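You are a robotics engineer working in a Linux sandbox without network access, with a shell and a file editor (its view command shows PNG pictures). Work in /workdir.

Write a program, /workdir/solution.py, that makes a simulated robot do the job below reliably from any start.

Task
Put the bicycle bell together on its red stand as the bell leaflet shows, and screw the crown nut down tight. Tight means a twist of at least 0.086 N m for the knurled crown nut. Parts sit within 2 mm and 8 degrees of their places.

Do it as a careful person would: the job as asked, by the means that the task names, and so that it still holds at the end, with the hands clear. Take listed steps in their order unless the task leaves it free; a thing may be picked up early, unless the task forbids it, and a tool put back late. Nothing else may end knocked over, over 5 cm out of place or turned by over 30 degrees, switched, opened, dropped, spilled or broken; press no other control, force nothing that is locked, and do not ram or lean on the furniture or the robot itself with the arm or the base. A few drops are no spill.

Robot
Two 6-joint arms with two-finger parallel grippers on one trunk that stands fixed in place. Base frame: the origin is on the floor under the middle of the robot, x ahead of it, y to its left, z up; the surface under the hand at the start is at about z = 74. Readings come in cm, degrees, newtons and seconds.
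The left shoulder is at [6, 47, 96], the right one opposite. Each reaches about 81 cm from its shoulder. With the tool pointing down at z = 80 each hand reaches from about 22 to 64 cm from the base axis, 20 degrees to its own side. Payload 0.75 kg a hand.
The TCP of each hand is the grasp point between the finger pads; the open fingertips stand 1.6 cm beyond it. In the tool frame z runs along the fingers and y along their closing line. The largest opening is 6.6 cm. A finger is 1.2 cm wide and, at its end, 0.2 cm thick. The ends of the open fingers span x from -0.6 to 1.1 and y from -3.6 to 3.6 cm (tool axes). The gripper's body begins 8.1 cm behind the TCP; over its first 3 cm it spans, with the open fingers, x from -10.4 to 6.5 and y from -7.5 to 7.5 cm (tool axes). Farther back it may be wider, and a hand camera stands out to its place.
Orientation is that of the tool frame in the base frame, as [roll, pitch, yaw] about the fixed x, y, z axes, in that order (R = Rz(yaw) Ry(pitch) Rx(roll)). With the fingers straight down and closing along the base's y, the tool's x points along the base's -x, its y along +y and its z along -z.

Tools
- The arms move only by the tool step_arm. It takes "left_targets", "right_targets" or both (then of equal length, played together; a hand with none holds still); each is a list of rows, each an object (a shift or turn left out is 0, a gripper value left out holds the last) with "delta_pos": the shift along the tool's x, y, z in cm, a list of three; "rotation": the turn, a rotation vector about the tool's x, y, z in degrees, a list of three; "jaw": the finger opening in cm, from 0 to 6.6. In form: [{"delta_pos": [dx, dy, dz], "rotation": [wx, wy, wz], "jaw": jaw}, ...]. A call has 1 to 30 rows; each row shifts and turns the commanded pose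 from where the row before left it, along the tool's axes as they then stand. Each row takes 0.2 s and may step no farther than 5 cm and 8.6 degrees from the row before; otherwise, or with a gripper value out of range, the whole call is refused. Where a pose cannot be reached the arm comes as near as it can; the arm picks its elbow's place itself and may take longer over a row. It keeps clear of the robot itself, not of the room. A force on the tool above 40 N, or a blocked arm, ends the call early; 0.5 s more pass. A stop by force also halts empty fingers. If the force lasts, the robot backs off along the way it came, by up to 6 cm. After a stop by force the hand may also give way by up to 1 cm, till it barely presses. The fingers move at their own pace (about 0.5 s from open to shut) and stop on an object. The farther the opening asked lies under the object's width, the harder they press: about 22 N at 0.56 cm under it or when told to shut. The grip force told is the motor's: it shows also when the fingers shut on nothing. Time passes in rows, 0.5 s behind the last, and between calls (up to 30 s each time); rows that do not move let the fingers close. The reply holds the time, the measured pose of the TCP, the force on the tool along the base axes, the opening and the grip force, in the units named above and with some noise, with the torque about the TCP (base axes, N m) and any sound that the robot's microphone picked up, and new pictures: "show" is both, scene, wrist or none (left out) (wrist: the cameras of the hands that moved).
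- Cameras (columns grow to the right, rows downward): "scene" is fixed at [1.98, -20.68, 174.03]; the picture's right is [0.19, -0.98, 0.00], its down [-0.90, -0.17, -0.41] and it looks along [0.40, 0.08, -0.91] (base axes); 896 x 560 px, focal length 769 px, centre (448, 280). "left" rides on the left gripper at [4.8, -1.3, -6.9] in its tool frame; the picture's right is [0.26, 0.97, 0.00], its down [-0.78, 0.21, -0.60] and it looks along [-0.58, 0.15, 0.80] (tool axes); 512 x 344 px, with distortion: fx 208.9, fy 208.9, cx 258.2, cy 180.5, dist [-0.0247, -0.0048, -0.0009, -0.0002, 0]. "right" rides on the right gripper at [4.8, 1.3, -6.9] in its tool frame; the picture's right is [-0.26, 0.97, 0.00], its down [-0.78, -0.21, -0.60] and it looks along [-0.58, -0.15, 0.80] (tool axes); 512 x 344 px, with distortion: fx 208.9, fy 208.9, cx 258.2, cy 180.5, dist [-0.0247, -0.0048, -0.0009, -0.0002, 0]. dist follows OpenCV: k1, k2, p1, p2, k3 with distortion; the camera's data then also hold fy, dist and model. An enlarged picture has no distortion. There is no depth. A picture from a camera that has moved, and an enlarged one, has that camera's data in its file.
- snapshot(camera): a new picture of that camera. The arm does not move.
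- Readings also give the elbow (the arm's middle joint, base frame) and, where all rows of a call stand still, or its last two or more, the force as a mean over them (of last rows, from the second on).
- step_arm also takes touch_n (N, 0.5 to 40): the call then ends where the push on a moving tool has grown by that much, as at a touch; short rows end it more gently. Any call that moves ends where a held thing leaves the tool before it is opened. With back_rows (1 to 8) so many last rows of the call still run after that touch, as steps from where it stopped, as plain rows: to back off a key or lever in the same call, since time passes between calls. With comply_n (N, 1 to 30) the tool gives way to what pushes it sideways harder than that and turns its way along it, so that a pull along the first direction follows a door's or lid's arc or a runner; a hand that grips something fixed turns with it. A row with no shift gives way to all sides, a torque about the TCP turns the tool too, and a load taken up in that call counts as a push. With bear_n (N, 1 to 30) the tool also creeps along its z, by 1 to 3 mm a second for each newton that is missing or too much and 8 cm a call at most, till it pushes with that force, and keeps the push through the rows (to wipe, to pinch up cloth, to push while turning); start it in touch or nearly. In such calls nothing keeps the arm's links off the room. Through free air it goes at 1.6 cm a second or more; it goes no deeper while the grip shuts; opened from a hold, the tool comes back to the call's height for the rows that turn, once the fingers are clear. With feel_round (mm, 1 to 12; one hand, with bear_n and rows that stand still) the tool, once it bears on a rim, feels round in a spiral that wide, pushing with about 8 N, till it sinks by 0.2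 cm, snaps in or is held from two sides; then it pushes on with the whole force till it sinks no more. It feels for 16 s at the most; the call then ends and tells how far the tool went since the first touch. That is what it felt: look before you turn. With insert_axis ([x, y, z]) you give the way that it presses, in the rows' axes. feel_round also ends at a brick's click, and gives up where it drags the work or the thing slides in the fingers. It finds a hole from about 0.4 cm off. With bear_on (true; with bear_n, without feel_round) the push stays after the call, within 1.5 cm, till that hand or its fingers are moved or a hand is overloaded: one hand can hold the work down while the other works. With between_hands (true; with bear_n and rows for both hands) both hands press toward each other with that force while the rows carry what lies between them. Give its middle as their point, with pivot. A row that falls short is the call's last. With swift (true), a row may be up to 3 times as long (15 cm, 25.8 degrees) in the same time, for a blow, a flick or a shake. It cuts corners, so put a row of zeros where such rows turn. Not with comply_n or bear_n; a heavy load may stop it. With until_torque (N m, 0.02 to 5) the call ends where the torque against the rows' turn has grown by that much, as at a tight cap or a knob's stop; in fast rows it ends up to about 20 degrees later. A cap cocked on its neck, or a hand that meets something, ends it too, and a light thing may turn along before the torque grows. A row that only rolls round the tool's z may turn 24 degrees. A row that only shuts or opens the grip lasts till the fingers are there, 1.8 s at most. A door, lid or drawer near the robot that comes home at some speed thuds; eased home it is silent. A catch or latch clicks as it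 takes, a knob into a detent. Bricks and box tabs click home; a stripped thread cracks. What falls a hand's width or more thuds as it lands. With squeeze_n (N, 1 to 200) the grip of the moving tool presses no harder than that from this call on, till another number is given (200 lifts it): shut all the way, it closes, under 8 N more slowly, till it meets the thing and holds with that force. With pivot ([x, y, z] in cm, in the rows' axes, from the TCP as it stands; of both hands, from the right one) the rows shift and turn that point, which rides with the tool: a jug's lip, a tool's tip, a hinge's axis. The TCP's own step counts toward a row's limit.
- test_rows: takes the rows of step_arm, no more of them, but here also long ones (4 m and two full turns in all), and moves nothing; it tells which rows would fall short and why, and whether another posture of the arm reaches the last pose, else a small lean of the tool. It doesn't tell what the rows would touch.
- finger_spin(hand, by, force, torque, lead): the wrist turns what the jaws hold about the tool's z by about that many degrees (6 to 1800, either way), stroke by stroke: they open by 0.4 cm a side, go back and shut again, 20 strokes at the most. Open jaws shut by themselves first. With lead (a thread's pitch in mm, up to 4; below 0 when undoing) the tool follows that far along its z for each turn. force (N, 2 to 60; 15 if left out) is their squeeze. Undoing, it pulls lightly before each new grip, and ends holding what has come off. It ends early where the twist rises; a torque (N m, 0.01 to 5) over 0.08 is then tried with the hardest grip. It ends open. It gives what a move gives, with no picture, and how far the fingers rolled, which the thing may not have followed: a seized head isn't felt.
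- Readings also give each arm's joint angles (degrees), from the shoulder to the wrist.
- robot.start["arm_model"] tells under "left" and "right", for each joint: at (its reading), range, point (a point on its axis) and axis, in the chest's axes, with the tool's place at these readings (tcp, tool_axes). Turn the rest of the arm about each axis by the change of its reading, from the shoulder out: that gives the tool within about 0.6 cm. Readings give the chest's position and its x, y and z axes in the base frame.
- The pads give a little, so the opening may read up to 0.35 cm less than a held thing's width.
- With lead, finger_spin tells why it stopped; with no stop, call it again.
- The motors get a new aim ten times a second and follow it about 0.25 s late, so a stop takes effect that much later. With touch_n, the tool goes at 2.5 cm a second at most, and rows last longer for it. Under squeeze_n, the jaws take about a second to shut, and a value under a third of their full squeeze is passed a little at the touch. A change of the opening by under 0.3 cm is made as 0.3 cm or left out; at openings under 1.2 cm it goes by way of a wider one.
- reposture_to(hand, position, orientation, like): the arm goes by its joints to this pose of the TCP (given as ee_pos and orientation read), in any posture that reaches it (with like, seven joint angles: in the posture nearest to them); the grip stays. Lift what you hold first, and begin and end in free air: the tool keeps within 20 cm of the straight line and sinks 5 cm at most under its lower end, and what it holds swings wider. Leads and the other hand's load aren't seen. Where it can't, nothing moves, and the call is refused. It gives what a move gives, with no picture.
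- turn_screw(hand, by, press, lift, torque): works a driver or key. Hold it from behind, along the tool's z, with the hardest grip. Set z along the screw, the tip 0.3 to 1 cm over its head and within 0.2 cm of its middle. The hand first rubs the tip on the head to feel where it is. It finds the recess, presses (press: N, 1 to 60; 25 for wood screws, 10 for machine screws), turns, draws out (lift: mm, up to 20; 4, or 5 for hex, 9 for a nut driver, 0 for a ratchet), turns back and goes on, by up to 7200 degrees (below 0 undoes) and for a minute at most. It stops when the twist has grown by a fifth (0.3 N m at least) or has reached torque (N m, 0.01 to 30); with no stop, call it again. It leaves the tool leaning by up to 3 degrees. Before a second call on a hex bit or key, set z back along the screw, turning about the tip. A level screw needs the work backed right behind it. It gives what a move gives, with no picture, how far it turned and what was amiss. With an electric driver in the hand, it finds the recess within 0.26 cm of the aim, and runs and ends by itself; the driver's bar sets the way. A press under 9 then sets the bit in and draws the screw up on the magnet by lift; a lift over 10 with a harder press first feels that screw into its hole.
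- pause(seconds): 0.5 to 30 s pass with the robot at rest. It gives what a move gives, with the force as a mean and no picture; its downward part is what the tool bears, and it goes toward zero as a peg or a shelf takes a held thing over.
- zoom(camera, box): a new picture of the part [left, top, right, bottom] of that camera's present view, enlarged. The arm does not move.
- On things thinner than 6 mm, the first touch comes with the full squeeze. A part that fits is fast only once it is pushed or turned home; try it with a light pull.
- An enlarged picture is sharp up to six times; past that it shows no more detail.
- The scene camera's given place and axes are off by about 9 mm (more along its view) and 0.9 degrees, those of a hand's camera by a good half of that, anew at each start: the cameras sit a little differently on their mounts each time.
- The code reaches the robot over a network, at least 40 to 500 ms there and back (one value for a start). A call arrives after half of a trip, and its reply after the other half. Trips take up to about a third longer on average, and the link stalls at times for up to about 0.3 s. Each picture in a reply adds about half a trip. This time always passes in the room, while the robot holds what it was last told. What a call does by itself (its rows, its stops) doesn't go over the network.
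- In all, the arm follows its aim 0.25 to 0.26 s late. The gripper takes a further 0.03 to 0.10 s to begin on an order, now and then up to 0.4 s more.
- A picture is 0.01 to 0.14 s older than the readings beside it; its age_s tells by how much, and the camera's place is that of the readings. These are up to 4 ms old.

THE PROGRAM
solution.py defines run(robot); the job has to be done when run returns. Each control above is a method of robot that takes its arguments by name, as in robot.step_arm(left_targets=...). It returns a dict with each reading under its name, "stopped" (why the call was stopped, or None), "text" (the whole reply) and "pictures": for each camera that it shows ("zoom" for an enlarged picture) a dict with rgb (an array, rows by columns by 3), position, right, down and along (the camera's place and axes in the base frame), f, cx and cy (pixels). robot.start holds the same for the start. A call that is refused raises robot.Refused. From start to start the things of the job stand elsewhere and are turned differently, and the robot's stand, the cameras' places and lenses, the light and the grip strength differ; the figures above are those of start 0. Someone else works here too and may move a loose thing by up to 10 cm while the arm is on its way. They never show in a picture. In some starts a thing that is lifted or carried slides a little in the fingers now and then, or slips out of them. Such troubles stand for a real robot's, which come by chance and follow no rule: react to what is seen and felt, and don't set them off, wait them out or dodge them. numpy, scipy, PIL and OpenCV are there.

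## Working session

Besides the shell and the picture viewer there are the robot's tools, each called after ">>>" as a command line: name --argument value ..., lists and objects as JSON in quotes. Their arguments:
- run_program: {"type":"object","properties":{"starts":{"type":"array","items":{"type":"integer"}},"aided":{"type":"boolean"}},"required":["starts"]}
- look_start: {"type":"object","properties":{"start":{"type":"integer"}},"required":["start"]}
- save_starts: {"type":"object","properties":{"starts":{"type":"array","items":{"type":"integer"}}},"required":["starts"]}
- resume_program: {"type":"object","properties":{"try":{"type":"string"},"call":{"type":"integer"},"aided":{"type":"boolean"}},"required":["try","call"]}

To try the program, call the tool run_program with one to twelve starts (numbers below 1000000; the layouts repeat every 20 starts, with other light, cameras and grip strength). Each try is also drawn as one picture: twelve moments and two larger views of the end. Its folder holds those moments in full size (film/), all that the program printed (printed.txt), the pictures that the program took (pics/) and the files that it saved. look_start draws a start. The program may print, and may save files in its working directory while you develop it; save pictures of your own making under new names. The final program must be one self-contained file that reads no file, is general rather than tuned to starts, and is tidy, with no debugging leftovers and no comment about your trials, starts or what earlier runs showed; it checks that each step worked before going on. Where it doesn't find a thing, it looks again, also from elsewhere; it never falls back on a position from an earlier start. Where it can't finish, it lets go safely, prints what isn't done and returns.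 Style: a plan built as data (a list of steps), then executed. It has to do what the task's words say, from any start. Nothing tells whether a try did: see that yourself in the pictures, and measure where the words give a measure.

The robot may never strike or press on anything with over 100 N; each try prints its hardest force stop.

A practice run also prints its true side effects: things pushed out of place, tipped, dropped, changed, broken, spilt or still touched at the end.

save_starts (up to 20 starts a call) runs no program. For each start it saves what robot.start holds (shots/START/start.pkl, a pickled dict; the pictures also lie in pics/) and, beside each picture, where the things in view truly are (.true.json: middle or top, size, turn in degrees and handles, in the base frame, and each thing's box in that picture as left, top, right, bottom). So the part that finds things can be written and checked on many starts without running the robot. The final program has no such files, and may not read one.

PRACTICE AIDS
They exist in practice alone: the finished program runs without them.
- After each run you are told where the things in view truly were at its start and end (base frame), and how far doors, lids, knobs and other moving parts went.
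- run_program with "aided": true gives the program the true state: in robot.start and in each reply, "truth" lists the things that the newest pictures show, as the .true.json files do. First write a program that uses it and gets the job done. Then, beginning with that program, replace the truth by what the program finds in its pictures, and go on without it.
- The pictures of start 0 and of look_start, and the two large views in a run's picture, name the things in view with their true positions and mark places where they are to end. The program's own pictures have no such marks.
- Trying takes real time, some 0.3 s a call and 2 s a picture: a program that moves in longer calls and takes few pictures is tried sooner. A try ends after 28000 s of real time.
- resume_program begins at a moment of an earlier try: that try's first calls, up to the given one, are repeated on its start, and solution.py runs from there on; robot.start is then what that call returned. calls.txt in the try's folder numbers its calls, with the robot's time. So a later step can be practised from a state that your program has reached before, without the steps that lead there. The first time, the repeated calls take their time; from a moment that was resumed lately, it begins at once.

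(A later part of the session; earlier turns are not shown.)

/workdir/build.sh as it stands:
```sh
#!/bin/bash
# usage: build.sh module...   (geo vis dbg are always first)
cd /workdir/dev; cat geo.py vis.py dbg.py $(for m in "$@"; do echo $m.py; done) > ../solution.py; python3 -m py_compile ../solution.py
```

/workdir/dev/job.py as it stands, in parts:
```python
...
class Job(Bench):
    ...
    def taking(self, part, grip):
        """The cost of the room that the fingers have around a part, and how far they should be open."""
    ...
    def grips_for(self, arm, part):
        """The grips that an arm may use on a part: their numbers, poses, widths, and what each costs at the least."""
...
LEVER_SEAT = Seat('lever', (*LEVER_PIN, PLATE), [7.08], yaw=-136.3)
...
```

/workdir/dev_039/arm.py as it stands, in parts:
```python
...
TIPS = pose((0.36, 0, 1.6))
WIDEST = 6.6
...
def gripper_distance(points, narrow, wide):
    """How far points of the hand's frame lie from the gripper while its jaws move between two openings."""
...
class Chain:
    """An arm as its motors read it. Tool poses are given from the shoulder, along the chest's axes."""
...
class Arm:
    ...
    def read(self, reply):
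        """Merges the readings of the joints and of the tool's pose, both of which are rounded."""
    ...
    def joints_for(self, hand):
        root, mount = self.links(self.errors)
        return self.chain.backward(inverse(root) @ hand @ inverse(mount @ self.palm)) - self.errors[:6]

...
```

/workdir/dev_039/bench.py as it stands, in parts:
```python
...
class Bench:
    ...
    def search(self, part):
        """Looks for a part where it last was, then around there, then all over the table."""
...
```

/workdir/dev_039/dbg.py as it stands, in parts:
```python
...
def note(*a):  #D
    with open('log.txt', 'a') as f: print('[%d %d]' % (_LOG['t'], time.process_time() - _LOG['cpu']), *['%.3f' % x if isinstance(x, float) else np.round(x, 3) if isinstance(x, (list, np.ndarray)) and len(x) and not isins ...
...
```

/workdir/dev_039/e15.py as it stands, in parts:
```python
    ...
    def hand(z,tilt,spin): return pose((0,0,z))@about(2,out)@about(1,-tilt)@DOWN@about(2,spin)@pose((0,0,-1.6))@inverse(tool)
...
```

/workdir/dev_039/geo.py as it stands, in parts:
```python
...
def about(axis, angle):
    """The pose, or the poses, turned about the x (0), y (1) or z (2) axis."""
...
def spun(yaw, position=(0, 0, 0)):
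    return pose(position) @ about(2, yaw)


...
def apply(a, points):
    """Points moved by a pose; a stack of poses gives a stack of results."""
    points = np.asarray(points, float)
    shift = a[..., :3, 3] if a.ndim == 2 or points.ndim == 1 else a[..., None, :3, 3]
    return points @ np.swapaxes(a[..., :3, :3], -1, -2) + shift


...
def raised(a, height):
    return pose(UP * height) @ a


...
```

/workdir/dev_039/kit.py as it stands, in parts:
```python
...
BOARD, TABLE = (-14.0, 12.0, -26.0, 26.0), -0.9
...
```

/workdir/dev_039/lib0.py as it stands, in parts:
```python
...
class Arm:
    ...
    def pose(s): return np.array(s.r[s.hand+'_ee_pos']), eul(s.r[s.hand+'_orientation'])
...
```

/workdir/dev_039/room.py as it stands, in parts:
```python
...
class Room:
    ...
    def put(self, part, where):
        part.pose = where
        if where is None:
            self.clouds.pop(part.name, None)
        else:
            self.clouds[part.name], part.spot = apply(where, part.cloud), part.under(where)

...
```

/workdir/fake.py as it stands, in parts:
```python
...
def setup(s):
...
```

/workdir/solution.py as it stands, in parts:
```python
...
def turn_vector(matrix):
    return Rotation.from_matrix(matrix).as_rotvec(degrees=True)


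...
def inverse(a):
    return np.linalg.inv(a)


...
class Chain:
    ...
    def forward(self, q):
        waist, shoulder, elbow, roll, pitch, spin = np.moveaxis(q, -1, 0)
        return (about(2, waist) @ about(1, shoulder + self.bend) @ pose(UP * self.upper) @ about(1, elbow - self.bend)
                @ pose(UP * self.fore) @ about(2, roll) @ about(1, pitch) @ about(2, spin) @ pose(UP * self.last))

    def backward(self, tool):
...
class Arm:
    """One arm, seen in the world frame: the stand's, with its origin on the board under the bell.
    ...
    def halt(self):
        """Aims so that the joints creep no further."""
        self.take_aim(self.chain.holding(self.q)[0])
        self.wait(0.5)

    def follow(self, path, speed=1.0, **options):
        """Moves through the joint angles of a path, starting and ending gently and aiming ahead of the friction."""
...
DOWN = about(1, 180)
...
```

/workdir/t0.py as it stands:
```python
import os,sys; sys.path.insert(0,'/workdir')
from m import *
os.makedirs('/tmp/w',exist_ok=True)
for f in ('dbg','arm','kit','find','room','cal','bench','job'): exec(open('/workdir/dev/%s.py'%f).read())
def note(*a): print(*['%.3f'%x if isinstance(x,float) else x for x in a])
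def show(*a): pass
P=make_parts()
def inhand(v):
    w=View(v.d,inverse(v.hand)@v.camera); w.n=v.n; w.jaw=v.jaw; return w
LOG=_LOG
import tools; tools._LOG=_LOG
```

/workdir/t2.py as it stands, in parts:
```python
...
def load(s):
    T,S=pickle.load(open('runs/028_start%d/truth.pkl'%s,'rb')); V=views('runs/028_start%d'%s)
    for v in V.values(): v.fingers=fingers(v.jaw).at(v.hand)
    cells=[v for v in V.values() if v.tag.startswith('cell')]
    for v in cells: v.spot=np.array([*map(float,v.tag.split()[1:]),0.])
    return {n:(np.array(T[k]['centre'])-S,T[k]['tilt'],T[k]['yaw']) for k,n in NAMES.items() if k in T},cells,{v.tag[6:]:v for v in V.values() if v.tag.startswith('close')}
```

```bash
cd /workdir && cat cover.py allplan.sh; ls *.py *.sh; cat runs/039_start809/calls.txt | awk '{print $1,$2,$4}' | sed -n '330,420p' | tr '\n' ';'
```

```text
# where can a dropped part be fetched from?
import sys; argv=sys.argv; sys.argv=['x']
exec(open('/workdir/fake.py').read().split("if __name__")[0])
s=int(argv[1]); job,S=setup(s); print('start',s,S[:2])
for name,f,*a in PLAN:
    if f is Job.mount: job.room.put(job.parts[a[0].name],a[0].pose)
rng=np.random.default_rng(1)
for seat,tilt in ((NUT_SEAT,90),(SECOND_RING_SEAT,0)):
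    part=job.parts[seat.name]; print(part.name); worst=0
    if part.name!='nut':
        for n in('dome','nut'): job.room.put(job.parts[n],None)
    for x in (19,17,14,10,-11,-15.5,-22):
        row=[]
        for y in (34,24,12,-2,-14,-24,-36):
            if x>15 and not -5<y<16: row.append('   .'); continue
            w=spun(rng.uniform(0,360),(x,y,0))@about(0,tilt)@pose(-part.middle); p=apply(w,part.cloud); w=raised(w,floor(p).max()-p[:,2].min())
            job.room.put(part,w); t=time.time()
            way=job.way_to_rest(part); worst=max(worst,time.time()-t)
            row.append('%4d'%way.cost if way else '   X')
        print('%5.1f'%x,*row)
    print('slowest %.1f'%worst)
#!/bin/bash
export OMP_NUM_THREADS=1 OPENBLAS_NUM_THREADS=1
(python3 fake.py $1 0 1 2 3 4 5 6 7 8 9 > /tmp/f1.txt & python3 fake.py $1 10 11 12 13 14 15 16 17 18 19 > /tmp/f2.txt; wait); cat /tmp/f1.txt /tmp/f2.txt | sed -E 's/\[ +/[/g; s/ +/ /g' | awk '/^start/{printf "\n%s %s%s%s:", $2,$3,$4,$5; next} {n=$1; k=2; if($2=="ring"){k=3}; i=index($0,"place"); split(substr($0,i+7),a," "); printf " %s %s%s%s e%s;", substr(n,1,3), ($k=="seat"?"":$k" "), $(k+1), $(k+2), a[3]}'; echo
a1.py
a2.py
a3.py
a4.py
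a5.py
a6.py
a7.py
allplan.sh
an1.py
an10.py
an11.py
an12.py
an2.py
an3.py
an4.py
an5.py
an6.py
an7.py
an8.py
an9.py
ba0.py
build.sh
cal0.py
cover.py
crop.py
ed.py
f2.py
f3.py
fake.py
final.sh
final_039.py
fing0.py
fing1.py
fs.py
lv.py
lv2.py
m.py
mont.py
nutlog.sh
plot.py
raw.py
s1.py
s2.py
s3.py
s4.py
s5.py
s6.py
sh.py
shape.py
sidx.py
solution.py
st1.py
st2.py
stand0.py
stand1.py
stand2.py
sw.py
t0.py
t1.py
t2.py
t3.py
t4.py
t5.py
t6.py
tools.py
unused.py
330 553.2 zoom;331 557.8 step_arm;332 558.7 reposture_to;333 559.8 pause;334 559.9 zoom;335 565.5 step_arm;336 566.3 reposture_to;337 567.4 pause;338 567.5 zoom;339 575.1 step_arm;340 575.9 reposture_to;341 577.0 pause;342 577.1 zoom;343 578.9 step_arm;344 579.7 reposture_to;345 580.8 pause;346 580.9 zoom;347 587.7 step_arm;348 588.6 reposture_to;349 589.7 pause;350 589.8 zoom;351 591.5 step_arm;352 592.3 reposture_to;353 593.5 pause;354 593.6 zoom;355 599.5 step_arm;356 600.7 step_arm;357 601.5 reposture_to;358 602.6 pause;359 602.8 zoom;360 604.7 pause;361 607.5 step_arm;362 608.3 reposture_to;363 609.5 pause;364 611.0 step_arm;365 611.8 reposture_to;366 612.9 pause;367 614.6 pause;368 617.4 step_arm;369 618.2 reposture_to;370 619.3 pause;371 622.0 step_arm;372 622.8 reposture_to;373 623.9 pause;374 624.0 zoom;375 625.8 step_arm;376 626.6 reposture_to;377 627.7 pause;378 627.8 zoom;379 633.5 step_arm;380 634.3 reposture_to;381 635.4 pause;382 635.5 zoom;383 641.8 step_arm;384 648.4 step_arm;385 655.0 step_arm;386 657.8 step_arm;387 658.7 reposture_to;388 659.8 pause;389 659.9 zoom;390 661.2 pause;391 662.1 reposture_to;392 663.2 pause;393 664.1 reposture_to;394 665.2 pause;395 666.5 step_arm;396 667.7 pause;397 668.5 reposture_to;398 669.6 pause;399 670.5 reposture_to;400 672.6 pause;401 674.7 pause;402 675.5 reposture_to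;403 677.6 pause;404 678.5 reposture_to;405 680.6 pause;406 681.4 reposture_to;407 683.5 pause;408 685.6 pause;409 687.7 pause;410 688.6 reposture_to;411 690.7 pause;412 692.8 pause;413 694.9 pause;414 695.8 reposture_to;415 697.9 pause;416 698.7 reposture_to;417 700.8 pause;418 701.6 reposture_to;419 703.8 pause;420 705.0 step_arm;
```

```bash
cd /workdir && tail -62 runs/039_start809/calls.txt | tr '\n' ';'; echo; for f in $(ls runs/039_start809/pics/*.json | sort -V | tail -12); do python3 -c "
import json,sys; d=json.load(open('$f')); print('$f'[-14:], {k:d[k] for k in d if k in ('position','along','camera','right')})"; done; ls runs/039_start809/film; cat fake.py; ls shots; python3 -c "
import json,glob
for f in glob.glob('/workdir/shots/9/pics/*scene*.true.json'):
    d=json.load(open(f)); print([t for t in (d if isinstance(d,list) else d.get('things',d)) if 'spring' in str(t)])"
```

```text
845 1328.3 s zoom;846 1335.5 s step_arm;847 1336.3 s reposture_to;848 1337.4 s pause;849 1337.5 s zoom;850 1337.7 s zoom;851 1337.9 s zoom;852 1340.4 s step_arm;853 1341.3 s reposture_to;854 1342.4 s pause;855 1342.5 s zoom;856 1342.7 s zoom;857 1345.2 s step_arm;858 1346.0 s reposture_to;859 1347.1 s pause;860 1347.2 s zoom;861 1351.5 s step_arm;862 1352.3 s reposture_to;863 1353.5 s pause;864 1353.6 s zoom;865 1358.1 s step_arm;866 1359.0 s reposture_to;867 1360.1 s pause;868 1360.2 s zoom;869 1367.3 s step_arm;870 1368.1 s reposture_to;871 1369.2 s pause;872 1369.3 s zoom;873 1371.3 s step_arm;874 1372.1 s reposture_to;875 1373.2 s pause;876 1373.3 s zoom;877 1378.0 s step_arm;878 1378.9 s reposture_to;879 1380.0 s pause;880 1380.1 s zoom;881 1382.8 s step_arm;882 1384.7 s pause;883 1386.4 s pause;884 1388.1 s pause;885 1389.9 s pause;886 1391.6 s pause;887 1393.3 s pause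;888 1395.0 s pause;889 1396.8 s pause;890 1398.5 s pause;891 1400.2 s pause;892 1402.0 s pause;893 1403.7 s pause;894 1405.4 s pause;895 1407.2 s pause;896 1408.9 s pause;897 1410.6 s pause;898 1412.3 s pause;899 1414.1 s pause;900 1415.8 s pause;901 1417.5 s pause;902 1419.2 s pause;903 1421.0 s pause;904 1422.7 s pause;905 1424.4 s pause;906 1426.1 s pause;
/916_zoom.json {'position': [22.22, -27.93, 91.33], 'right': [-0.5502, -0.5946, -0.5863], 'along': [0.1557, 0.6167, -0.7717]}
/920_zoom.json {'position': [14.52, -25.96, 100.7], 'right': [-0.6605, -0.7506, 0.0194], 'along': [-0.1406, 0.0982, -0.9852]}
/921_zoom.json {'position': [14.52, -25.96, 100.7], 'right': [-0.6605, -0.7505, 0.0194], 'along': [-0.1406, 0.0983, -0.9852]}
/922_zoom.json {'position': [14.52, -25.96, 100.7], 'right': [-0.6606, -0.7505, 0.0194], 'along': [-0.1406, 0.0983, -0.9852]}
/926_zoom.json {'position': [14.61, -17.99, 100.82], 'right': [-0.6584, -0.7525, 0.0165], 'along': [-0.14, 0.1008, -0.985]}
/927_zoom.json {'position': [14.61, -17.99, 100.82], 'right': [-0.6584, -0.7525, 0.0165], 'along': [-0.14, 0.1009, -0.985]}
/931_zoom.json {'position': [14.93, -9.97, 100.86], 'right': [-0.6589, -0.7519, 0.022], 'along': [-0.1465, 0.0995, -0.9841]}
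/935_zoom.json {'position': [20.41, -10.3, 91.54], 'right': [-0.9335, -0.1792, -0.3107], 'along': [0.2265, 0.3774, -0.898]}
/939_zoom.json {'position': [37.34, -4.61, 87.94], 'right': [-0.3156, -0.8747, 0.3679], 'along': [-0.725, -0.0278, -0.6881]}
/943_zoom.json {'position': [23.96, -7.08, 89.91], 'right': [-0.4164, -0.8905, 0.1834], 'along': [-0.0966, -0.1572, -0.9828]}
/947_zoom.json {'position': [22.82, -8.39, 91.24], 'right': [-0.4558, -0.8898, 0.0218], 'along': [0.0343, -0.042, -0.9985]}
/951_zoom.json {'position': [20.56, -10.69, 91.66], 'right': [-0.4457, -0.8944, -0.0386], 'along': [0.085, 0.0006, -0.9964]}
00_0s.png
01_51s.png
02_89s.png
03_140s.png
04_224s.png
05_324s.png
06_505s.png
07_668s.png
08_827s.png
09_1021s.png
10_1193s.png
11_1426s.png
# planner check on the true layouts, with nominal calibration
import pickle,numpy as np,os,json,glob,sys,time
os.makedirs('/tmp/w',exist_ok=True); os.chdir('/tmp/w')
exec(open('/workdir/solution.py').read())
LAST=[0]
def note(*a):
    if a[0]=='way': LAST[0]=a[3]
NAMES={'thumb lever':'lever','return spring':'spring','chrome dome':'dome','knurled crown nut':'nut'}
def from_truth(part,t,S):
    off={'lever':46.3}.get(part.name,0)
    c=apply(spun(-off),part.cloud); c=(c.min(0)+c.max(0))/2
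    w=pose(np.array(t['centre'])-S)@spun(t['yaw'])@pose(-c)@spun(-off)
    if t['tilt']>60: w=w@pose(part.middle)@about(0,t['tilt'])@pose(-part.middle)
    low=apply(w,part.cloud); return raised(w,(floor(low).max() if w[2,3]<.6 else .9)-low[:,2].min())
def setup(s):
    class R: start=pickle.load(open('/workdir/shots/%d/start.pkl'%s,'rb'))
    T={}
    for f in sorted(glob.glob('/workdir/shots/%d/pics/*.true.json'%s)):
        d=json.load(open(f)); d=d if isinstance(d,list) else d.get('things',d)
        for t in d: T.setdefault(t['name'],t)
    S=np.array(T['bell stand']['centre'])*(1,1,0)+(0,0,74.9)
    job=Job(R)
    for a in job.arms.values(): a.errors[12:15]=WORKPLACE-S
    for k,n in NAMES.items():
        if k in T: job.room.put(job.parts[n],from_truth(job.parts[n],T[k],S))
    return job,S
if __name__=='__main__':
  for s in map(int,sys.argv[2:]):
    job,S=setup(s); print('start',s,S[:2])
    for name,f,*a in PLAN:
        if f is not Job.mount or name.startswith('check'): continue
        seat=a[0]; part=job.parts[seat.name]; t=time.time()
        for k in range(3):
            if part.pose is None or (sys.argv[1]!='all' and part.name not in sys.argv[1].split(',')): break
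            try: way,direct=job.choose(seat,(7,10,14)[k])
            except Setback: print('  ',part.name,'NONE'); break
            kind='seat' if direct else 'REST'; LAST[0]=way.cost
            _,arm,grip,tg=way; g=part.grips[grip]; h=tg@g
            print('   %-11s'%part.name,kind,'%.1f'%LAST[0],arm.hand[0],'w',part.widths[grip],'pick',arm.joints_for(part.pose@g).round().astype(int),'place',arm.joints_for(h).round().astype(int),'obl %d tilt %d roll %d left %d'%(arm.obliquity(h),180-slant(h),np.degrees(np.arcsin(h[2,1])),slant(tg)),np.round(job.letting_go(part,h,part.widths[grip],seat.heights),2),tg[:2,3].round(),'mouth',apply(inverse(g),part.mouth).round(1),'%.1fs'%(time.time()-t))
            if kind=='seat': break
            job.room.put(part,spun(heading(tg),(*tg[:2,3],0)) if slant(tg)<50 else tg)
        job.room.put(part,seat.pose)
0
1
10
11
12
13
14
15
16
17
18
19
2
3
4
5
6
7
8
9
[{'name': 'return spring', 'centre': [29.2, -6.6, 74.3], 'size': [2.7, 0.7, 0.6], 'yaw': 100.0, 'tilt': 106, 'foot_top_z': [73.9, 74.8], 'box': [560, 390, 568, 405]}]
```

```bash
cd /workdir && grep -l test_rows dev/*.py *.py; grep -h -i "body" runs/*/log.txt runs/*/printed.txt 2>/dev/null | cut -c1-200 | sort | uniq -c | sort -rn | head -30; grep -c refused runs/03[78]*/log.txt | tr '\n' ' '
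```

```text
dev/e20.py
      1 [4 0] {'stopped': None, 'text': "right hand would fall short: row 1 (row 1: the arm would meet the robot's body; short by 5.5 cm and 17.0 degrees; no clear posture reaches the last pose from here)", '
      1 Setback (fit the spring): stopped in row 5 (right hand): the arm was blocked (arm near the robot's body); 
      1 Setback (fit the spring): stopped in row 4 (right hand): the arm was blocked (arm near the robot's body); 
      1 Setback (fit the spring): stopped in row 2 (left hand): the arm was blocked (hand on the robot's body); th
runs/037_start600/log.txt:0 runs/037_start602/log.txt:0 runs/037_start604/log.txt:0 runs/037_start605/log.txt:0 runs/037_start607/log.txt:0 runs/037_start609/log.txt:0 runs/037_start610/log.txt:0 runs/037_start611/log.txt:0 runs/037_start614/log.txt:0 runs/037_start615/log.txt:0 runs/037_start616/log.txt:0 runs/037_start617/log.txt:0 runs/038_start701/log.txt:0 runs/038_start703/log.txt:0 runs/038_start706/log.txt:0 runs/038_start708/log.txt:0 runs/038_start709/log.txt:0 runs/038_start710/log.txt:0 runs/038_start712/log.txt:0 runs/038_start713/log.txt:0 runs/038_start714/log.txt:0 runs/038_start717/log.txt:0 runs/038_start718/log.txt:0 runs/038_start719/log.txt:0 
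```

```bash
cd /workdir && cat dev/e20.py; f=$(grep -l "would meet the robot" runs/*/log.txt); echo $f; cut -c1-700 $f | head -60; python3 -c "
import pickle; s=pickle.load(open('shots/9/start.pkl','rb')); print(s.keys()); print(s['arm_model']['right']); print(s['text'][:3000])"
```

```text
def run(robot):
    arm=Arm(robot,'right'); arm.follow([np.array([60.,30,80,0,70,0])]); arm.halt()
    def ok(tool):
        step=inverse(arm.chain.root@arm.chain.forward(arm.aim))@tool
        r=robot.test_rows(right_targets=[{'delta_pos':step[:3,3].tolist(),'rotation':turn_vector(step[:3,:3]).tolist()}])
        return r
    seen=set(); R=[]
    for yaw,pitch in ((0,0),(90,0),(180,0),(180,-25),(0,25),(135,0)):
        for z in (76.5,80,84,88):
            lo,hi=10.,40.
            for k in range(7):
                x=(lo+hi)/2; r=ok(pose((x,-10,z))@about(2,yaw)@about(1,pitch)@DOWN); t=r['text']
                key=''.join(c for c in t if not c.isdigit())[:60]
                if key not in seen: seen.add(key); note({k:v for k,v in r.items() if k!='pictures'})
                if 'short' in t and 'no row' not in t.lower() and 'none' not in t.lower(): lo=x
                else: hi=x
            note(yaw,pitch,z,hi)
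runs/030_start303/log.txt
[4 0] {'stopped': None, 'text': 'every row is in reach', 'every row is in reach': '', 'truth': [{'name': 'thumb lever', 'centre': [48.8, 6.9, 75.6], 'size': [5.0, 4.6, 1.5], 'yaw': 120.0, 'tilt': 0, 'foot_top_z': [74.9, 76.4]}, {'name': 'return spring', 'centre': [26.8, 6.9, 75.2], 'size': [2.7, 0.7, 0.6], 'yaw': -1.0, 'tilt': 0, 'foot_top_z': [74.9, 75.4]}, {'name': 'white gear', 'centre': [30.5, 17.5, 75.9], 'size': [1.7, 1.6, 0.8], 'yaw': -90.0, 'tilt': 0, 'foot_top_z': [75.5, 76.3]}, {'name': 'brass pinion', 'centre': [30.5, 25.0, 76.0], 'size': [1.2, 1.1, 0.6], 'yaw': -90.0, 'tilt': 0, 'foot_top_z': [75.7, 76.3]}, {'name': 'green rotor', 'centre': [38.5, 18.5, 76.2], 'size': [4.1, 1.3, 
[4 0] {'stopped': None, 'text': "right hand would fall short: row 1 (row 1: the arm would meet the robot's body; short by 5.5 cm and 17.0 degrees; no clear posture reaches the last pose from here)", 'right hand would fall short': "row 1 (row 1: the arm would meet the robot's body; short by 5.5 cm and 17.0 degrees; no clear posture reaches the last pose from here)", 'truth': [{'name': 'thumb lever', 'centre': [48.8, 6.9, 75.6], 'size': [5.0, 4.6, 1.5], 'yaw': 120.0, 'tilt': 0, 'foot_top_z': [74.9, 76.4]}, {'name': 'return spring', 'centre': [26.8, 6.9, 75.2], 'size': [2.7, 0.7, 0.6], 'yaw': -1.0, 'tilt': 0, 'foot_top_z': [74.9, 75.4]}, {'name': 'white gear', 'centre': [30.5, 17.5, 75.9], 'siz
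[4 0] 0 0 76.500 23.359
[4 0] 0 0 80 19.609
[4 0] 0 0 84 18.906
[4 0] 0 0 88 10.234
[4 0] 90 0 76.500 23.828
[4 0] 90 0 80 23.359
[4 0] 90 0 84 21.484
[4 0] 90 0 88 10.234
[4 0] 180 0 76.500 20.781
[4 0] 180 0 80 19.844
[4 0] 180 0 84 18.203
[4 0] 180 0 88 10.234
[4 0] 180 -25 76.500 18.438
[4 0] 180 -25 80 18.672
[4 0] 180 -25 84 18.672
[4 0] 180 -25 88 10.234
[4 0] 0 25 76.500 18.906
[4 0] 0 25 80 19.375
[4 0] 0 25 84 19.375
[4 0] 0 25 88 10.234
[4 0] 135 0 76.500 23.828
[4 0] 135 0 80 23.125
[4 0] 135 0 84 20.781
[4 0] 135 0 88 10.234
dict_keys(['stopped', 'text', 't', 'left_ee_pos', 'left_orientation', 'left_contact_force', 'left_moment', 'left_width', 'left_grip_force', 'left_joint angles', 'left_elbow', 'right_ee_pos', 'right_orientation', 'right_contact_force', 'right_moment', 'right_width', 'right_grip_force', 'right_joint angles', 'right_elbow', 'chest position', 'chest axes', 'pictures', 'arm_model'])
{'at': [51.65, 15.55, 0.0, 74.36, 0.18, 90.82, 51.52], 'range': [[-175.0, 175.0], [-104.0, 70.0], [0.0, 0.0], [2.0, 178.0], [-175.0, 175.0], [-105.0, 126.0], [-175.0, 175.0]], 'point': [[6.0, -47.0, -4.81], [6.0, -47.0, 0.0], [6.0, -47.0, 0.0], [14.55, -36.19, 27.31], [26.96, -20.51, 27.34], [33.16, -12.67, 27.36], [33.05, -12.75, 16.88]], 'axis': [[0.0, 0.0, 1.0], [-0.7843, 0.6204, 0.0], [0.0, 0.0, 0.0], [-0.7843, 0.6204, 0.0], [0.6204, 0.7843, 0.0017], [-0.7843, 0.6204, 0.0031], [-0.0103, -0.008, -0.9999]], 'slides': [False, False, False, False, False, False, False], 'tcp': [32.96, -12.82, 7.38], 'tool_axes': [[-1.0, -0.0015, 0.0095], [-0.0016, 1.0, -0.0079], [-0.0095, -0.008, -0.9999]]}
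t: 0.0
left_ee_pos: [30.89, 17.42, 110.34]
left_orientation: [179.5, -0.4, 180.0]
left_contact_force: [-0.2, 0.2, 0.4]
left_moment: [-0.02, 0.02, -0.04]
left_width: 6.61
left_grip_force: 0.1
left_joint angles: [50.0, 6.6, 0.0, 73.5, 0.0, 100.7, 49.9]
left_elbow: [12.0, 39.8, 125.07]
right_ee_pos: [32.95, -12.8, 103.38]
right_orientation: [-179.5, -0.5, -179.9]
right_contact_force: [0.3, 0.1, 0.1]
right_moment: [-0.01, 0.06, 0.0]
right_width: 6.61
right_grip_force: 0.0
right_joint angles: [51.7, 15.5, 0.0, 74.4, 0.2, 90.8, 51.5]
right_elbow: [14.5, -36.19, 123.29]
chest position: [0.01, -0.0, 96.0]
chest axes: [[1.0, 0.0, 0.0], [0.0, 1.0, 0.0], [0.0, 0.0, 1.0]]
```

View /workdir/runs/039_start809/film/11_1426s.png

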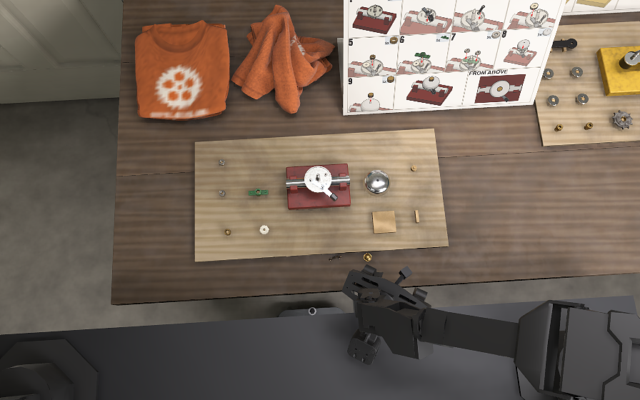

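```bash
cd /workdir && export OMP_NUM_THREADS=1 OPENBLAS_NUM_THREADS=1 && ./build.sh arm kit find room cal bench job && cat > /tmp/c9.py <<'E'
import sys; sys.argv=['x']
exec(open('/workdir/fake.py').read().split("if __name__")[0])
job,S=setup(9); part=job.parts['spring']; job.room.put(job.parts['lever'],LEVER_SEAT.pose)
mid=np.array([29.2,-6.6,74.3])-S
print(mid, S)
for roll in (-136,-106,-90,-65,-30,0,30,65,90,106,136,180):
    w=spun(100,mid)@about(0,roll)@pose(-part.middle); p=apply(w,part.cloud); w=raised(w,TABLE-p[:,2].min()); job.room.put(part,w)
    out=[]
    for arm in job.arms.values():
        n,g,wd,c=job.grips_for(arm,part)
        tot=np.array([c[k]+job.taking(part,n[k])[0] for k in range(len(n))])
        for W in (0.52,2.7):
            m=np.flatnonzero((wd==W)&np.isfinite(tot))
            if len(m):
                k=m[np.argmin(tot[m])]; h=w@g[k]
                out.append('%s w%.1f c%.1f(%.1f) z%s q%s'%(arm.hand[0],W,tot[k],c[k],h[:3,2].round(2),arm.joints_for(h).round().astype(int)))
    print(roll,'xmax %.2f'%p[:,0].max()); [print('    ',o) for o in out]
E
python3 /tmp/c9.py
```

```text
[-14.8  -2.6  -0.6] [44.  -4.  74.9]
-136 xmax -14.23
-106 xmax -14.28
     r w0.5 c6.9(1.6) z[ 0.17  0.03 -0.98] q[ 64  37  96 -12  41 -27]
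-90 xmax -14.29
     l w0.5 c7.5(2.1) z[ 0.16 -0.38 -0.91] q[ -66   46   83    0   27 -165]
     r w0.5 c6.6(1.2) z[ 0.16 -0.38 -0.91] q[ 68  52  70 -18  77 -24]
-65 xmax -14.25
     l w0.5 c20.6(15.3) z[ 0.15 -0.39 -0.91] q[ -66   46   83   -3   27 -163]
     r w0.5 c20.0(14.7) z[ 0.15 -0.39 -0.91] q[ 68  52  69 -17  77 -25]
-30 xmax -14.22
     l w0.5 c10.9(6.0) z[ 0.22 -0.07 -0.97] q[-71  56  59  13  58   4]
     r w0.5 c11.0(6.1) z[ 0.2   0.04 -0.98] q[ 65  36  99 -16  39 156]
0 xmax -14.28
     l w0.5 c8.0(2.4) z[ 0.16 -0.38 -0.91] q[-67  47  80   0  28  15]
     r w0.5 c7.1(1.5) z[ 0.16 -0.38 -0.91] q[ 68  52  71 -18  76 -24]
30 xmax -14.32
65 xmax -14.44
     l w0.5 c11.3(6.0) z[ 0.14 -0.08 -0.99] q[-69  56  57   7  59   9]
     r w0.5 c11.4(5.9) z[ 0.12  0.02 -0.99] q[ 63  37  96  -8  43 148]
90 xmax -14.44
     l w0.5 c7.3(1.6) z[ 0.14 -0.19 -0.97] q[-68  52  67   4  48  10]
     l w2.7 c1.1(-0.4) z[ 0.1   0.02 -0.99] q[-69  62  45   6  71 -81]
     r w0.5 c7.5(1.8) z[ 0.14 -0.19 -0.97] q[ 65  44  84 -14  60 154]
     r w2.7 c0.1(-1.0) z[-0.1  -0.02 -0.99] q[  59   41   88    6   55 -135]
106 xmax -14.44
     l w0.5 c20.5(15.5) z[ 0.24  0.04 -0.97] q[-72  61  48  15  69   3]
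     r w0.5 c20.4(15.4) z[ 0.24  0.04 -0.97] q[ 65  36 100 -19  38 160]
     r w2.7 c0.8(-0.8) z[-0.17 -0.03 -0.98] q[  57   43   85    9   59 -137]
136 xmax -14.40
180 xmax -14.28
     l w0.5 c8.0(2.4) z[ 0.16 -0.38 -0.91] q[-67  47  80   0  28  15]
     r w0.5 c7.1(1.5) z[ 0.16 -0.38 -0.91] q[ 68  52  71 -18  76 -24]
```

```bash
cd /workdir && cat > dev/e23.py <<'E'
def run(robot):
    arm=Arm(robot,'right'); arm.follow([np.array([60.,30,80,0,70,0])]); arm.halt()
    rng=np.random.default_rng(3); out=[]
    here=arm.chain.root@arm.chain.forward(arm.aim)
    while len(out)<900:
        R=about(2,rng.uniform(0,360))@about(1,rng.uniform(-50,50))@about(0,rng.uniform(-30,30))@DOWN
        y,z=rng.uniform(-40,14),rng.choice([75.5,76,77,79,82,85,88,91])
        tools=np.array([pose((x,y,z))@R for x in np.arange(40,11.5,-1.)])
        q=arm.chain.backward(inverse(arm.chain.root)@tools)
        ok=np.all((q>arm.chain.LOW)&(q<arm.chain.HIGH),axis=1)
        if not ok[:18].all() or np.abs(np.diff(q[:18],axis=0)).max()>10: continue
        n=len(ok) if ok.all() else int(np.argmin(ok))
        lead=arm.chain.root@arm.chain.forward((arm.aim+q[0])/2)
        P=np.array([here,lead,*tools[:min(n,28)]]); steps=inverse(P[:-1])@P[1:]
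        try: t=robot.test_rows(right_targets=[{'delta_pos':s[:3,3].tolist(),'rotation':turn_vector(s[:3,:3]).tolist()} for s in steps])['text']
        except robot.Refused as e: t='REFUSED '+str(e)
        out.append((tools[:min(n,28)],q[:min(n,28)],t))
        if len(out)<12: note(t)
    pickle.dump((out,arm.chain.root),open('body.pkl','wb'))
E
sleep 60; ./build.sh arm e23 2>&1; grep -c "^DOWN" solution.py; sed -i '1i DOWN = about(1, 180)' dev/e23.py; ./build.sh arm e23; tail -5 solution.py
```

```text
0
        try: t=robot.test_rows(right_targets=[{'delta_pos':s[:3,3].tolist(),'rotation':turn_vector(s[:3,:3]).tolist()} for s in steps])['text']
        except robot.Refused as e: t='REFUSED '+str(e)
        out.append((tools[:min(n,28)],q[:min(n,28)],t))
        if len(out)<12: note(t)
    pickle.dump((out,arm.chain.root),open('body.pkl','wb'))
```

>>> run_program --starts '[809]' --aided true

```text
start 809: the program ran to its end; ended at 107 s after 903 calls; force stops 0; side effects: none; picture: runs/040_start809/film.png
truly, at the start (base frame, cm): thumb lever middle [41.9, 15.3, 75.6], turned 164.0 degrees; return spring middle [29.2, -6.6, 74.3], turned 100.0 degrees; white gear middle [35.5, 7.5, 75.9], turned -90.0 degrees; brass pinion middle [35.5, 15.0, 76.0], turned -90.0 degrees; green rotor middle [43.5, 8.5, 76.2], turned -90.0 degrees; striker ring middle [43.8, 16.0, 75.9], turned -90.0 degrees; striker ring middle [50.6, 16.0, 75.9], turned -90.0 degrees; chrome dome middle [44.3, -16.4, 76.0], turned -107.0 degrees; knurled crown nut middle [28.8, -13.2, 74.6], turned 167.0 degrees; bell stand middle [44.0, -4.0, 79.7], turned -90.0 degrees; bell board middle [43.0, -4.0, 75.1], turned -90.0 degrees; folded orange t-shirt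 middle [72.5, 24.2, 77.1], turned -89.0 degrees; folded orange t-shirt middle [73.0, 24.8, 75.0], turned -91.0 degrees
truly, at the end (base frame, cm): thumb lever middle [41.9, 15.3, 75.6], turned 164.0 degrees; return spring middle [29.2, -6.6, 74.3], turned 100.0 degrees; white gear middle [35.5, 7.5, 75.9], turned -90.0 degrees; brass pinion middle [35.5, 15.0, 76.0], turned -90.0 degrees; green rotor middle [43.5, 8.5, 76.2], turned -90.0 degrees; striker ring middle [43.8, 16.0, 75.9], turned -90.0 degrees; striker ring middle [50.6, 16.0, 75.9], turned -90.0 degrees; chrome dome middle [44.3, -16.4, 76.0], turned -107.0 degrees; knurled crown nut middle [28.8, -13.2, 74.6], turned 167.0 degrees; bell stand middle [44.0, -4.0, 79.7], turned -90.0 degrees; bell board middle [43.0, -4.0, 75.1], turned -90.0 degrees; folded orange t-shirt middle [72.5, 24.2, 77.1], turned -89.0 degrees; folded orange t-shirt middle [73.0, 24.8, 75.0], turned -91.0 degrees
```

```bash
cd /workdir && cut -c1-600 runs/040_start809/log.txt; python3 - <<'E'
import pickle,re,collections
out,root=pickle.load(open('runs/040_start809/body.pkl','rb'))
c=collections.Counter()
for t,q,s in out:
    for m in re.findall(r'row \d+: ([^;)]*)',s): c[re.sub(r'[\d.]+','#',m)]+=1
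    if 'row ' not in s or 'REFUSED' in s or 'every' in s: c[s[:50]]+=1
print(c, root)
E
```

```text
[5 0] right hand would fall short: row 19, 20, 21, 22, 23, 24, 25, 26, 27, 28, 29 (row 19: the arm would meet the robot's body; short by 0.9 cm and 0.0 degrees; no clear posture reaches the last pose from here)
[5 0] right hand would fall short: row 22, 23, 24, 25, 26, 27, 28, 29 (row 22: the arm would meet the robot's body; short by 0.7 cm and 0.0 degrees; no clear posture reaches the last pose from here)
[5 0] right hand would fall short: row 20, 21, 22 (row 20: the arm would meet the robot's body; short by 0.6 cm and 0.0 degrees; no clear posture reaches the last pose from here)
[5 0] right hand would fall short: row 16, 17, 18, 19, 20, 21, 22, 23, 24, 25, 26, 27, 28, 29 (row 16: the arm would meet the robot's body; short by 0.9 cm and 0.0 degrees; no clear posture reaches the last pose from here)
[5 0] right hand would fall short: row 19, 20, 21, 22, 23, 24, 25, 26, 27, 28, 29 (row 19: the arm would meet the robot's body; short by 0.6 cm and 0.0 degrees; no clear posture reaches the last pose from here)
[5 0] right hand would fall short: row 24, 25, 26, 27, 28, 29 (row 24: the arm would meet the robot's body; short by 1.1 cm and 0.0 degrees; no clear posture reaches the last pose from here)
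[5 0] right hand would fall short: row 16, 17, 18, 19, 20, 21, 22, 23, 24, 25, 26, 27, 28, 29 (row 16: the arm would meet the robot's body; short by 1.1 cm and 0.0 degrees; no clear posture reaches the last pose from here)
[5 0] right hand would fall short: row 20, 21, 22, 23, 24, 25, 26, 27, 28 (row 20: the arm would meet the robot's body; short by 0.8 cm and 0.0 degrees; no clear posture reaches the last pose from here)
[5 0] right hand would fall short: row 21, 22, 23, 24, 25, 26, 27, 28, 29 (row 21: the arm would meet the robot's body; short by 0.6 cm and 0.0 degrees; no clear posture reaches the last pose from here)
[5 0] right hand would fall short: row 19, 20, 21, 22, 23, 24 (row 19: the arm would meet the robot's body; short by 0.7 cm and 0.0 degrees; no clear posture reaches the last pose from here)
[5 0] right hand would fall short: row 27, 28, 29 (row 27: the arm would meet the robot's body; short by 1.2 cm and 0.0 degrees; no clear posture reaches the last pose from here)
Counter({"the arm would meet the robot's body": 682, 'every row is in reach': 218}) [[  1.   0.   0.   6.]
 [  0.   1.   0. -47.]
 [  0.   0.   1.  96.]
 [  0.   0.   0.   1.]]
```

```bash
cd /workdir && export OMP_NUM_THREADS=1 OPENBLAS_NUM_THREADS=1 && cat > /tmp/body.py <<'E'
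exec(open('/workdir/t0.py').read())
import re
out,root=pickle.load(open('/workdir/runs/040_start809/body.pkl','rb'))
ch=Chain(pickle.load(open('/workdir/shots/9/start.pkl','rb')),'right')
B=[];F=[]
for t,q,s in out:
    m=re.search(r'\(row (\d+): .*?short by ([\d.]+) cm and ([\d.]+)',s)
    if m:
        r=int(m[1])
        if r<3 or float(m[2])>1.6: print(s); continue
        B.append(pose((float(m[2]),0,0))@t[r-2]); F.append(t[max(r-4,0)])
    else: F.append(t[-1])
B=np.array(B);F=np.array(F)
qB=ch.backward(inverse(root)@B); qF=ch.backward(inverse(root)@F)
def dist(q):
    hand=ch.forward(q)@TIPS
    edge=(ch.PEDESTAL-hand[...,None,:3,3]*(1,0,1))@hand[...,:3,:3]
    return gripper_distance(edge,0,WIDEST).min(-1)
if __name__=='__main__':
    d=dist(qB); print(len(B),np.percentile(d,[0,5,25,50,75,90,95,100]))
    for k in np.argsort(-d)[:25]: print('%.1f'%d[k],B[k,:3,3],'z',B[k,:3,2].round(2),'x',B[k,:3,0].round(2),qB[k].round())
    print(np.percentile(dist(qF),[0,5,25,50]))
E
python3 /tmp/body.py
```

```text
682 [-6.691 -3.221 -1.172 -0.009  0.341  0.801  1.593  4.774]
4.8 [ 16.1   -38.303  91.   ] z [-0.04 -0.13 -0.99] x [ 0.97 -0.24 -0.01] [  46.  -32.  149.   -4.   70. -119.]
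4.7 [ 15.7   -36.909  91.   ] z [-0.02 -0.15 -0.99] x [-0.95  0.32 -0.03] [ 52. -30. 148.  -4.  69.  73.]
4.6 [ 17.3   -39.577  91.   ] z [-0.52  0.03 -0.86] x [-0.52  0.78  0.34] [ 18. -13. 141.  11.  82.  65.]
4.3 [ 14.9   -36.006  91.   ] z [-0.17  0.5  -0.85] x [-0.3   0.79  0.53] [  4. -37. 158.  33.  71.  59.]
4.2 [ 18.1   -39.888  91.   ] z [-0.04 -0.54 -0.84] x [-0.26 -0.8   0.53] [ 54. -13. 142. -17.  81. -13.]
4.0 [ 16.6   -37.821  91.   ] z [ 0.63 -0.33 -0.7 ] x [-0.67  0.22 -0.71] [ 97. -21. 156. -36.  78. 136.]
4.0 [ 16.3   -38.844  91.   ] z [-0.29  0.29 -0.91] x [-0.05 -0.96 -0.29] [  8. -28. 151.  20.  74. -90.]
3.8 [ 14.9   -36.062  91.   ] z [-0.54  0.28 -0.79] x [ 0.65 -0.46 -0.61] [  15.  -15.  146.   25.   80. -143.]
3.7 [ 17.2   -39.824  91.   ] z [-0.68  0.24 -0.69] x [-0.44  0.62  0.65] [  5.  -4. 139.  18.  88.  43.]
3.7 [ 14.4   -38.418  91.   ] z [-0.   -0.36 -0.93] x [ 1.    0.05 -0.03] [  62.  -25.  148.  -10.   77. -118.]
3.5 [ 15.9   -38.339  91.   ] z [-0.15 -0.35 -0.93] x [ 0.91 -0.41  0.01] [  50.  -20.  144.   -6.   78. -103.]
3.4 [ 24.8  -39.43  85.  ] z [ 0.08  0.49 -0.87] x [ 0.99 -0.13  0.02] [ -7. -12. 156.  45.  44. 145.]
2.9 [ 19.3   -39.013  88.   ] z [-0.41  0.08 -0.91] x [ 0.25 -0.95 -0.2 ] [ 16. -10. 143.  12.  70. -97.]
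2.7 [ 27.4   -37.556  82.   ] z [ 0.29 -0.1  -0.95] x [0.85 0.48 0.21] [  36.   -5.  153.  -35.   26. -141.]
2.5 [ 20.5   -38.568  88.   ] z [-0.06  0.62 -0.78] x [0.14 0.78 0.61] [-14. -18. 157.  41.  63.  56.]
2.5 [ 18.8   -38.599  88.   ] z [-0.61  0.09 -0.79] x [-0.69  0.43  0.59] [ 15.  -0. 138.  15.  78.  35.]
2.3 [ 14.6   -33.921  88.   ] z [ 0.65 -0.25 -0.72] x [ 0.72 -0.1   0.68] [104. -10. 153. -38.  70. -41.]
2.2 [ 19.8   -25.981  77.   ] z [-0.72 -0.1  -0.69] x [ 0.68 -0.35 -0.65] [  39.   35.  117.   23.   72. -139.]
2.2 [ 21.    -27.585  76.   ] z [-0.72 -0.29 -0.63] x [-0.4  -0.56  0.72] [ 40.  41. 110.  15.  79. -13.]
2.2 [ 17.8   -37.475  88.   ] z [-0.53  0.1  -0.84] x [ 0.2  -0.95 -0.24] [ 19.  -6. 142.  16.  73. -95.]
2.1 [ 13.4   -36.859  88.   ] z [-0.45 -0.51 -0.73] x [-0.26 -0.7   0.66] [ 51.   2. 138.   2.  83. -14.]
2.0 [ 18.4   -37.929  88.   ] z [-0.77  0.16 -0.62] x [-0.51  0.44  0.74] [ 12.   9. 135.  18.  85.  33.]
2.0 [ 17.3   -36.152  88.   ] z [-0.44  0.31 -0.85] x [ 0.52 -0.68 -0.52] [  13.  -11.  148.   25.   69. -131.]
1.9 [ 20.7   -24.775  79.   ] z [-0.74 -0.07 -0.67] x [-0.6  -0.39  0.7 ] [ 39.  34. 114.  25.  77.  -1.]
1.8 [ 19.    -37.158  88.   ] z [ 0.34 -0.23 -0.91] x [-0.26  0.91 -0.32] [ 67. -25. 155. -28.  57. 156.]
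[-6.205 -2.26  -0.235  0.905]
```

```bash
cd /workdir && export OMP_NUM_THREADS=1 OPENBLAS_NUM_THREADS=1 && cat > /tmp/body2.py <<'E'
__name__='x'
exec(open('/tmp/body.py').read())
from scipy.optimize import least_squares
keep=B[:,1,3]>-30; Bk=B[keep]; q=qB[keep]; Fk=F[F[:,1,3]>-30]
d=dist(q); print(len(Bk),np.percentile(d,[0,5,25,50,75,90,95,100]).round(2))
for z in np.unique(Bk[:,2,3]): m=Bk[:,2,3]==z; print(z,m.sum(),np.percentile(d[m],[0,25,50,75,100]).round(2))
def model(p,T):
    xf,zt=p[:2]; S=p[2:].reshape(-1,4); c=apply(T,S[:,:3])
    dx,dz=c[...,0]-xf,c[...,2]-zt
    return (np.hypot(np.maximum(dx,0),np.maximum(dz,0))+np.minimum(np.maximum(dx,dz),0)-S[:,3]).min(-1)
rng=np.random.default_rng(0)
for n in (4,6,8,10):
    best=None
    for r in range(25):
        S=np.c_[rng.uniform(-5,5,n),rng.uniform(-3,3,n),-rng.uniform(0,16,n),np.full(n,2.)]
        p0=np.r_[17.5,83.6,S.ravel()]
        res=least_squares(lambda p:np.r_[model(p,Bk),np.minimum(model(p,Fk),0),.01*(p-p0)],p0,loss='soft_l1',f_scale=.3,max_nfev=60)
        if best is None or res.cost<best.cost: best=res
    e=model(best.x,Bk); print(n,best.x[:2].round(2),'err',np.percentile(e,[0,5,50,95,100]).round(2)); print(best.x[2:].reshape(-1,4).round(1))
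E
python3 /tmp/body2.py
```

```text
502 [-6.69 -3.42 -1.35 -0.14  0.26  0.5   0.88  2.21]
75.5 85 [-6.69 -2.45 -1.17  0.14  1.76]
76.0 77 [-4.37 -2.1  -0.92 -0.2   2.18]
77.0 75 [-4.45 -1.62 -0.47  0.1   2.21]
79.0 92 [-5.23 -1.37 -0.35  0.28  1.94]
82.0 86 [-2.95 -0.09  0.22  0.35  1.35]
85.0 87 [-1.39 -0.08  0.15  0.25  0.53]
4 [16.28 82.59] err [-2.01 -0.77  0.02  1.05  3.11]
[[  0.1   1.9  -9.    7.3]
 [  0.2  -3.7  -2.7   4.1]
 [ -8.5   0.  -11.3   4.5]
 [  0.3   3.2  -0.1   3.1]]
6 [17.19 83.12] err [-1.64 -0.62 -0.    0.57  2.34]
[[  0.2  -3.3  -0.4   2.1]
 [  0.2  -3.5  -7.5   4.6]
 [ -0.2   3.6  -4.3   3.5]
 [ -8.5   0.1 -11.4   3.5]
 [  0.5   2.8  -9.1   5.5]
 [  0.3   3.3  -0.    1.9]]
8 [16.71 82.91] err [-1.29 -0.46 -0.01  0.48  1.31]
[[  0.1  -3.8  -7.6   4.9]
 [ -0.4  -1.2 -16.5   5.6]
 [ -0.1   3.6  -4.    3.9]
 [ -8.8   0.1 -11.4   3.8]
 [ -0.    4.3  -8.6   4.7]
 [  0.3   3.4   0.5   2.1]
 [  5.5   1.2  -8.2   2. ]
 [  0.1  -3.4  -0.7   2.7]]
10 [16.74 83.  ] err [-0.87 -0.35 -0.01  0.43  3.41]
[[  0.    4.2  -8.6   4.7]
 [ -0.1  -5.2  -8.9   4. ]
 [ -2.2  -5.6  -4.    1.4]
 [ -3.5  -0.5 -13.5   2. ]
 [ -0.1   3.6  -4.    3.9]
 [  0.3   3.4   0.5   2.1]
 [ -8.8   0.2 -11.5   3.7]
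 [  2.   -5.1  -4.4   2.1]
 [  0.2  -3.4  -0.2   2.3]
 [  5.4   1.3  -8.3   2. ]]
```

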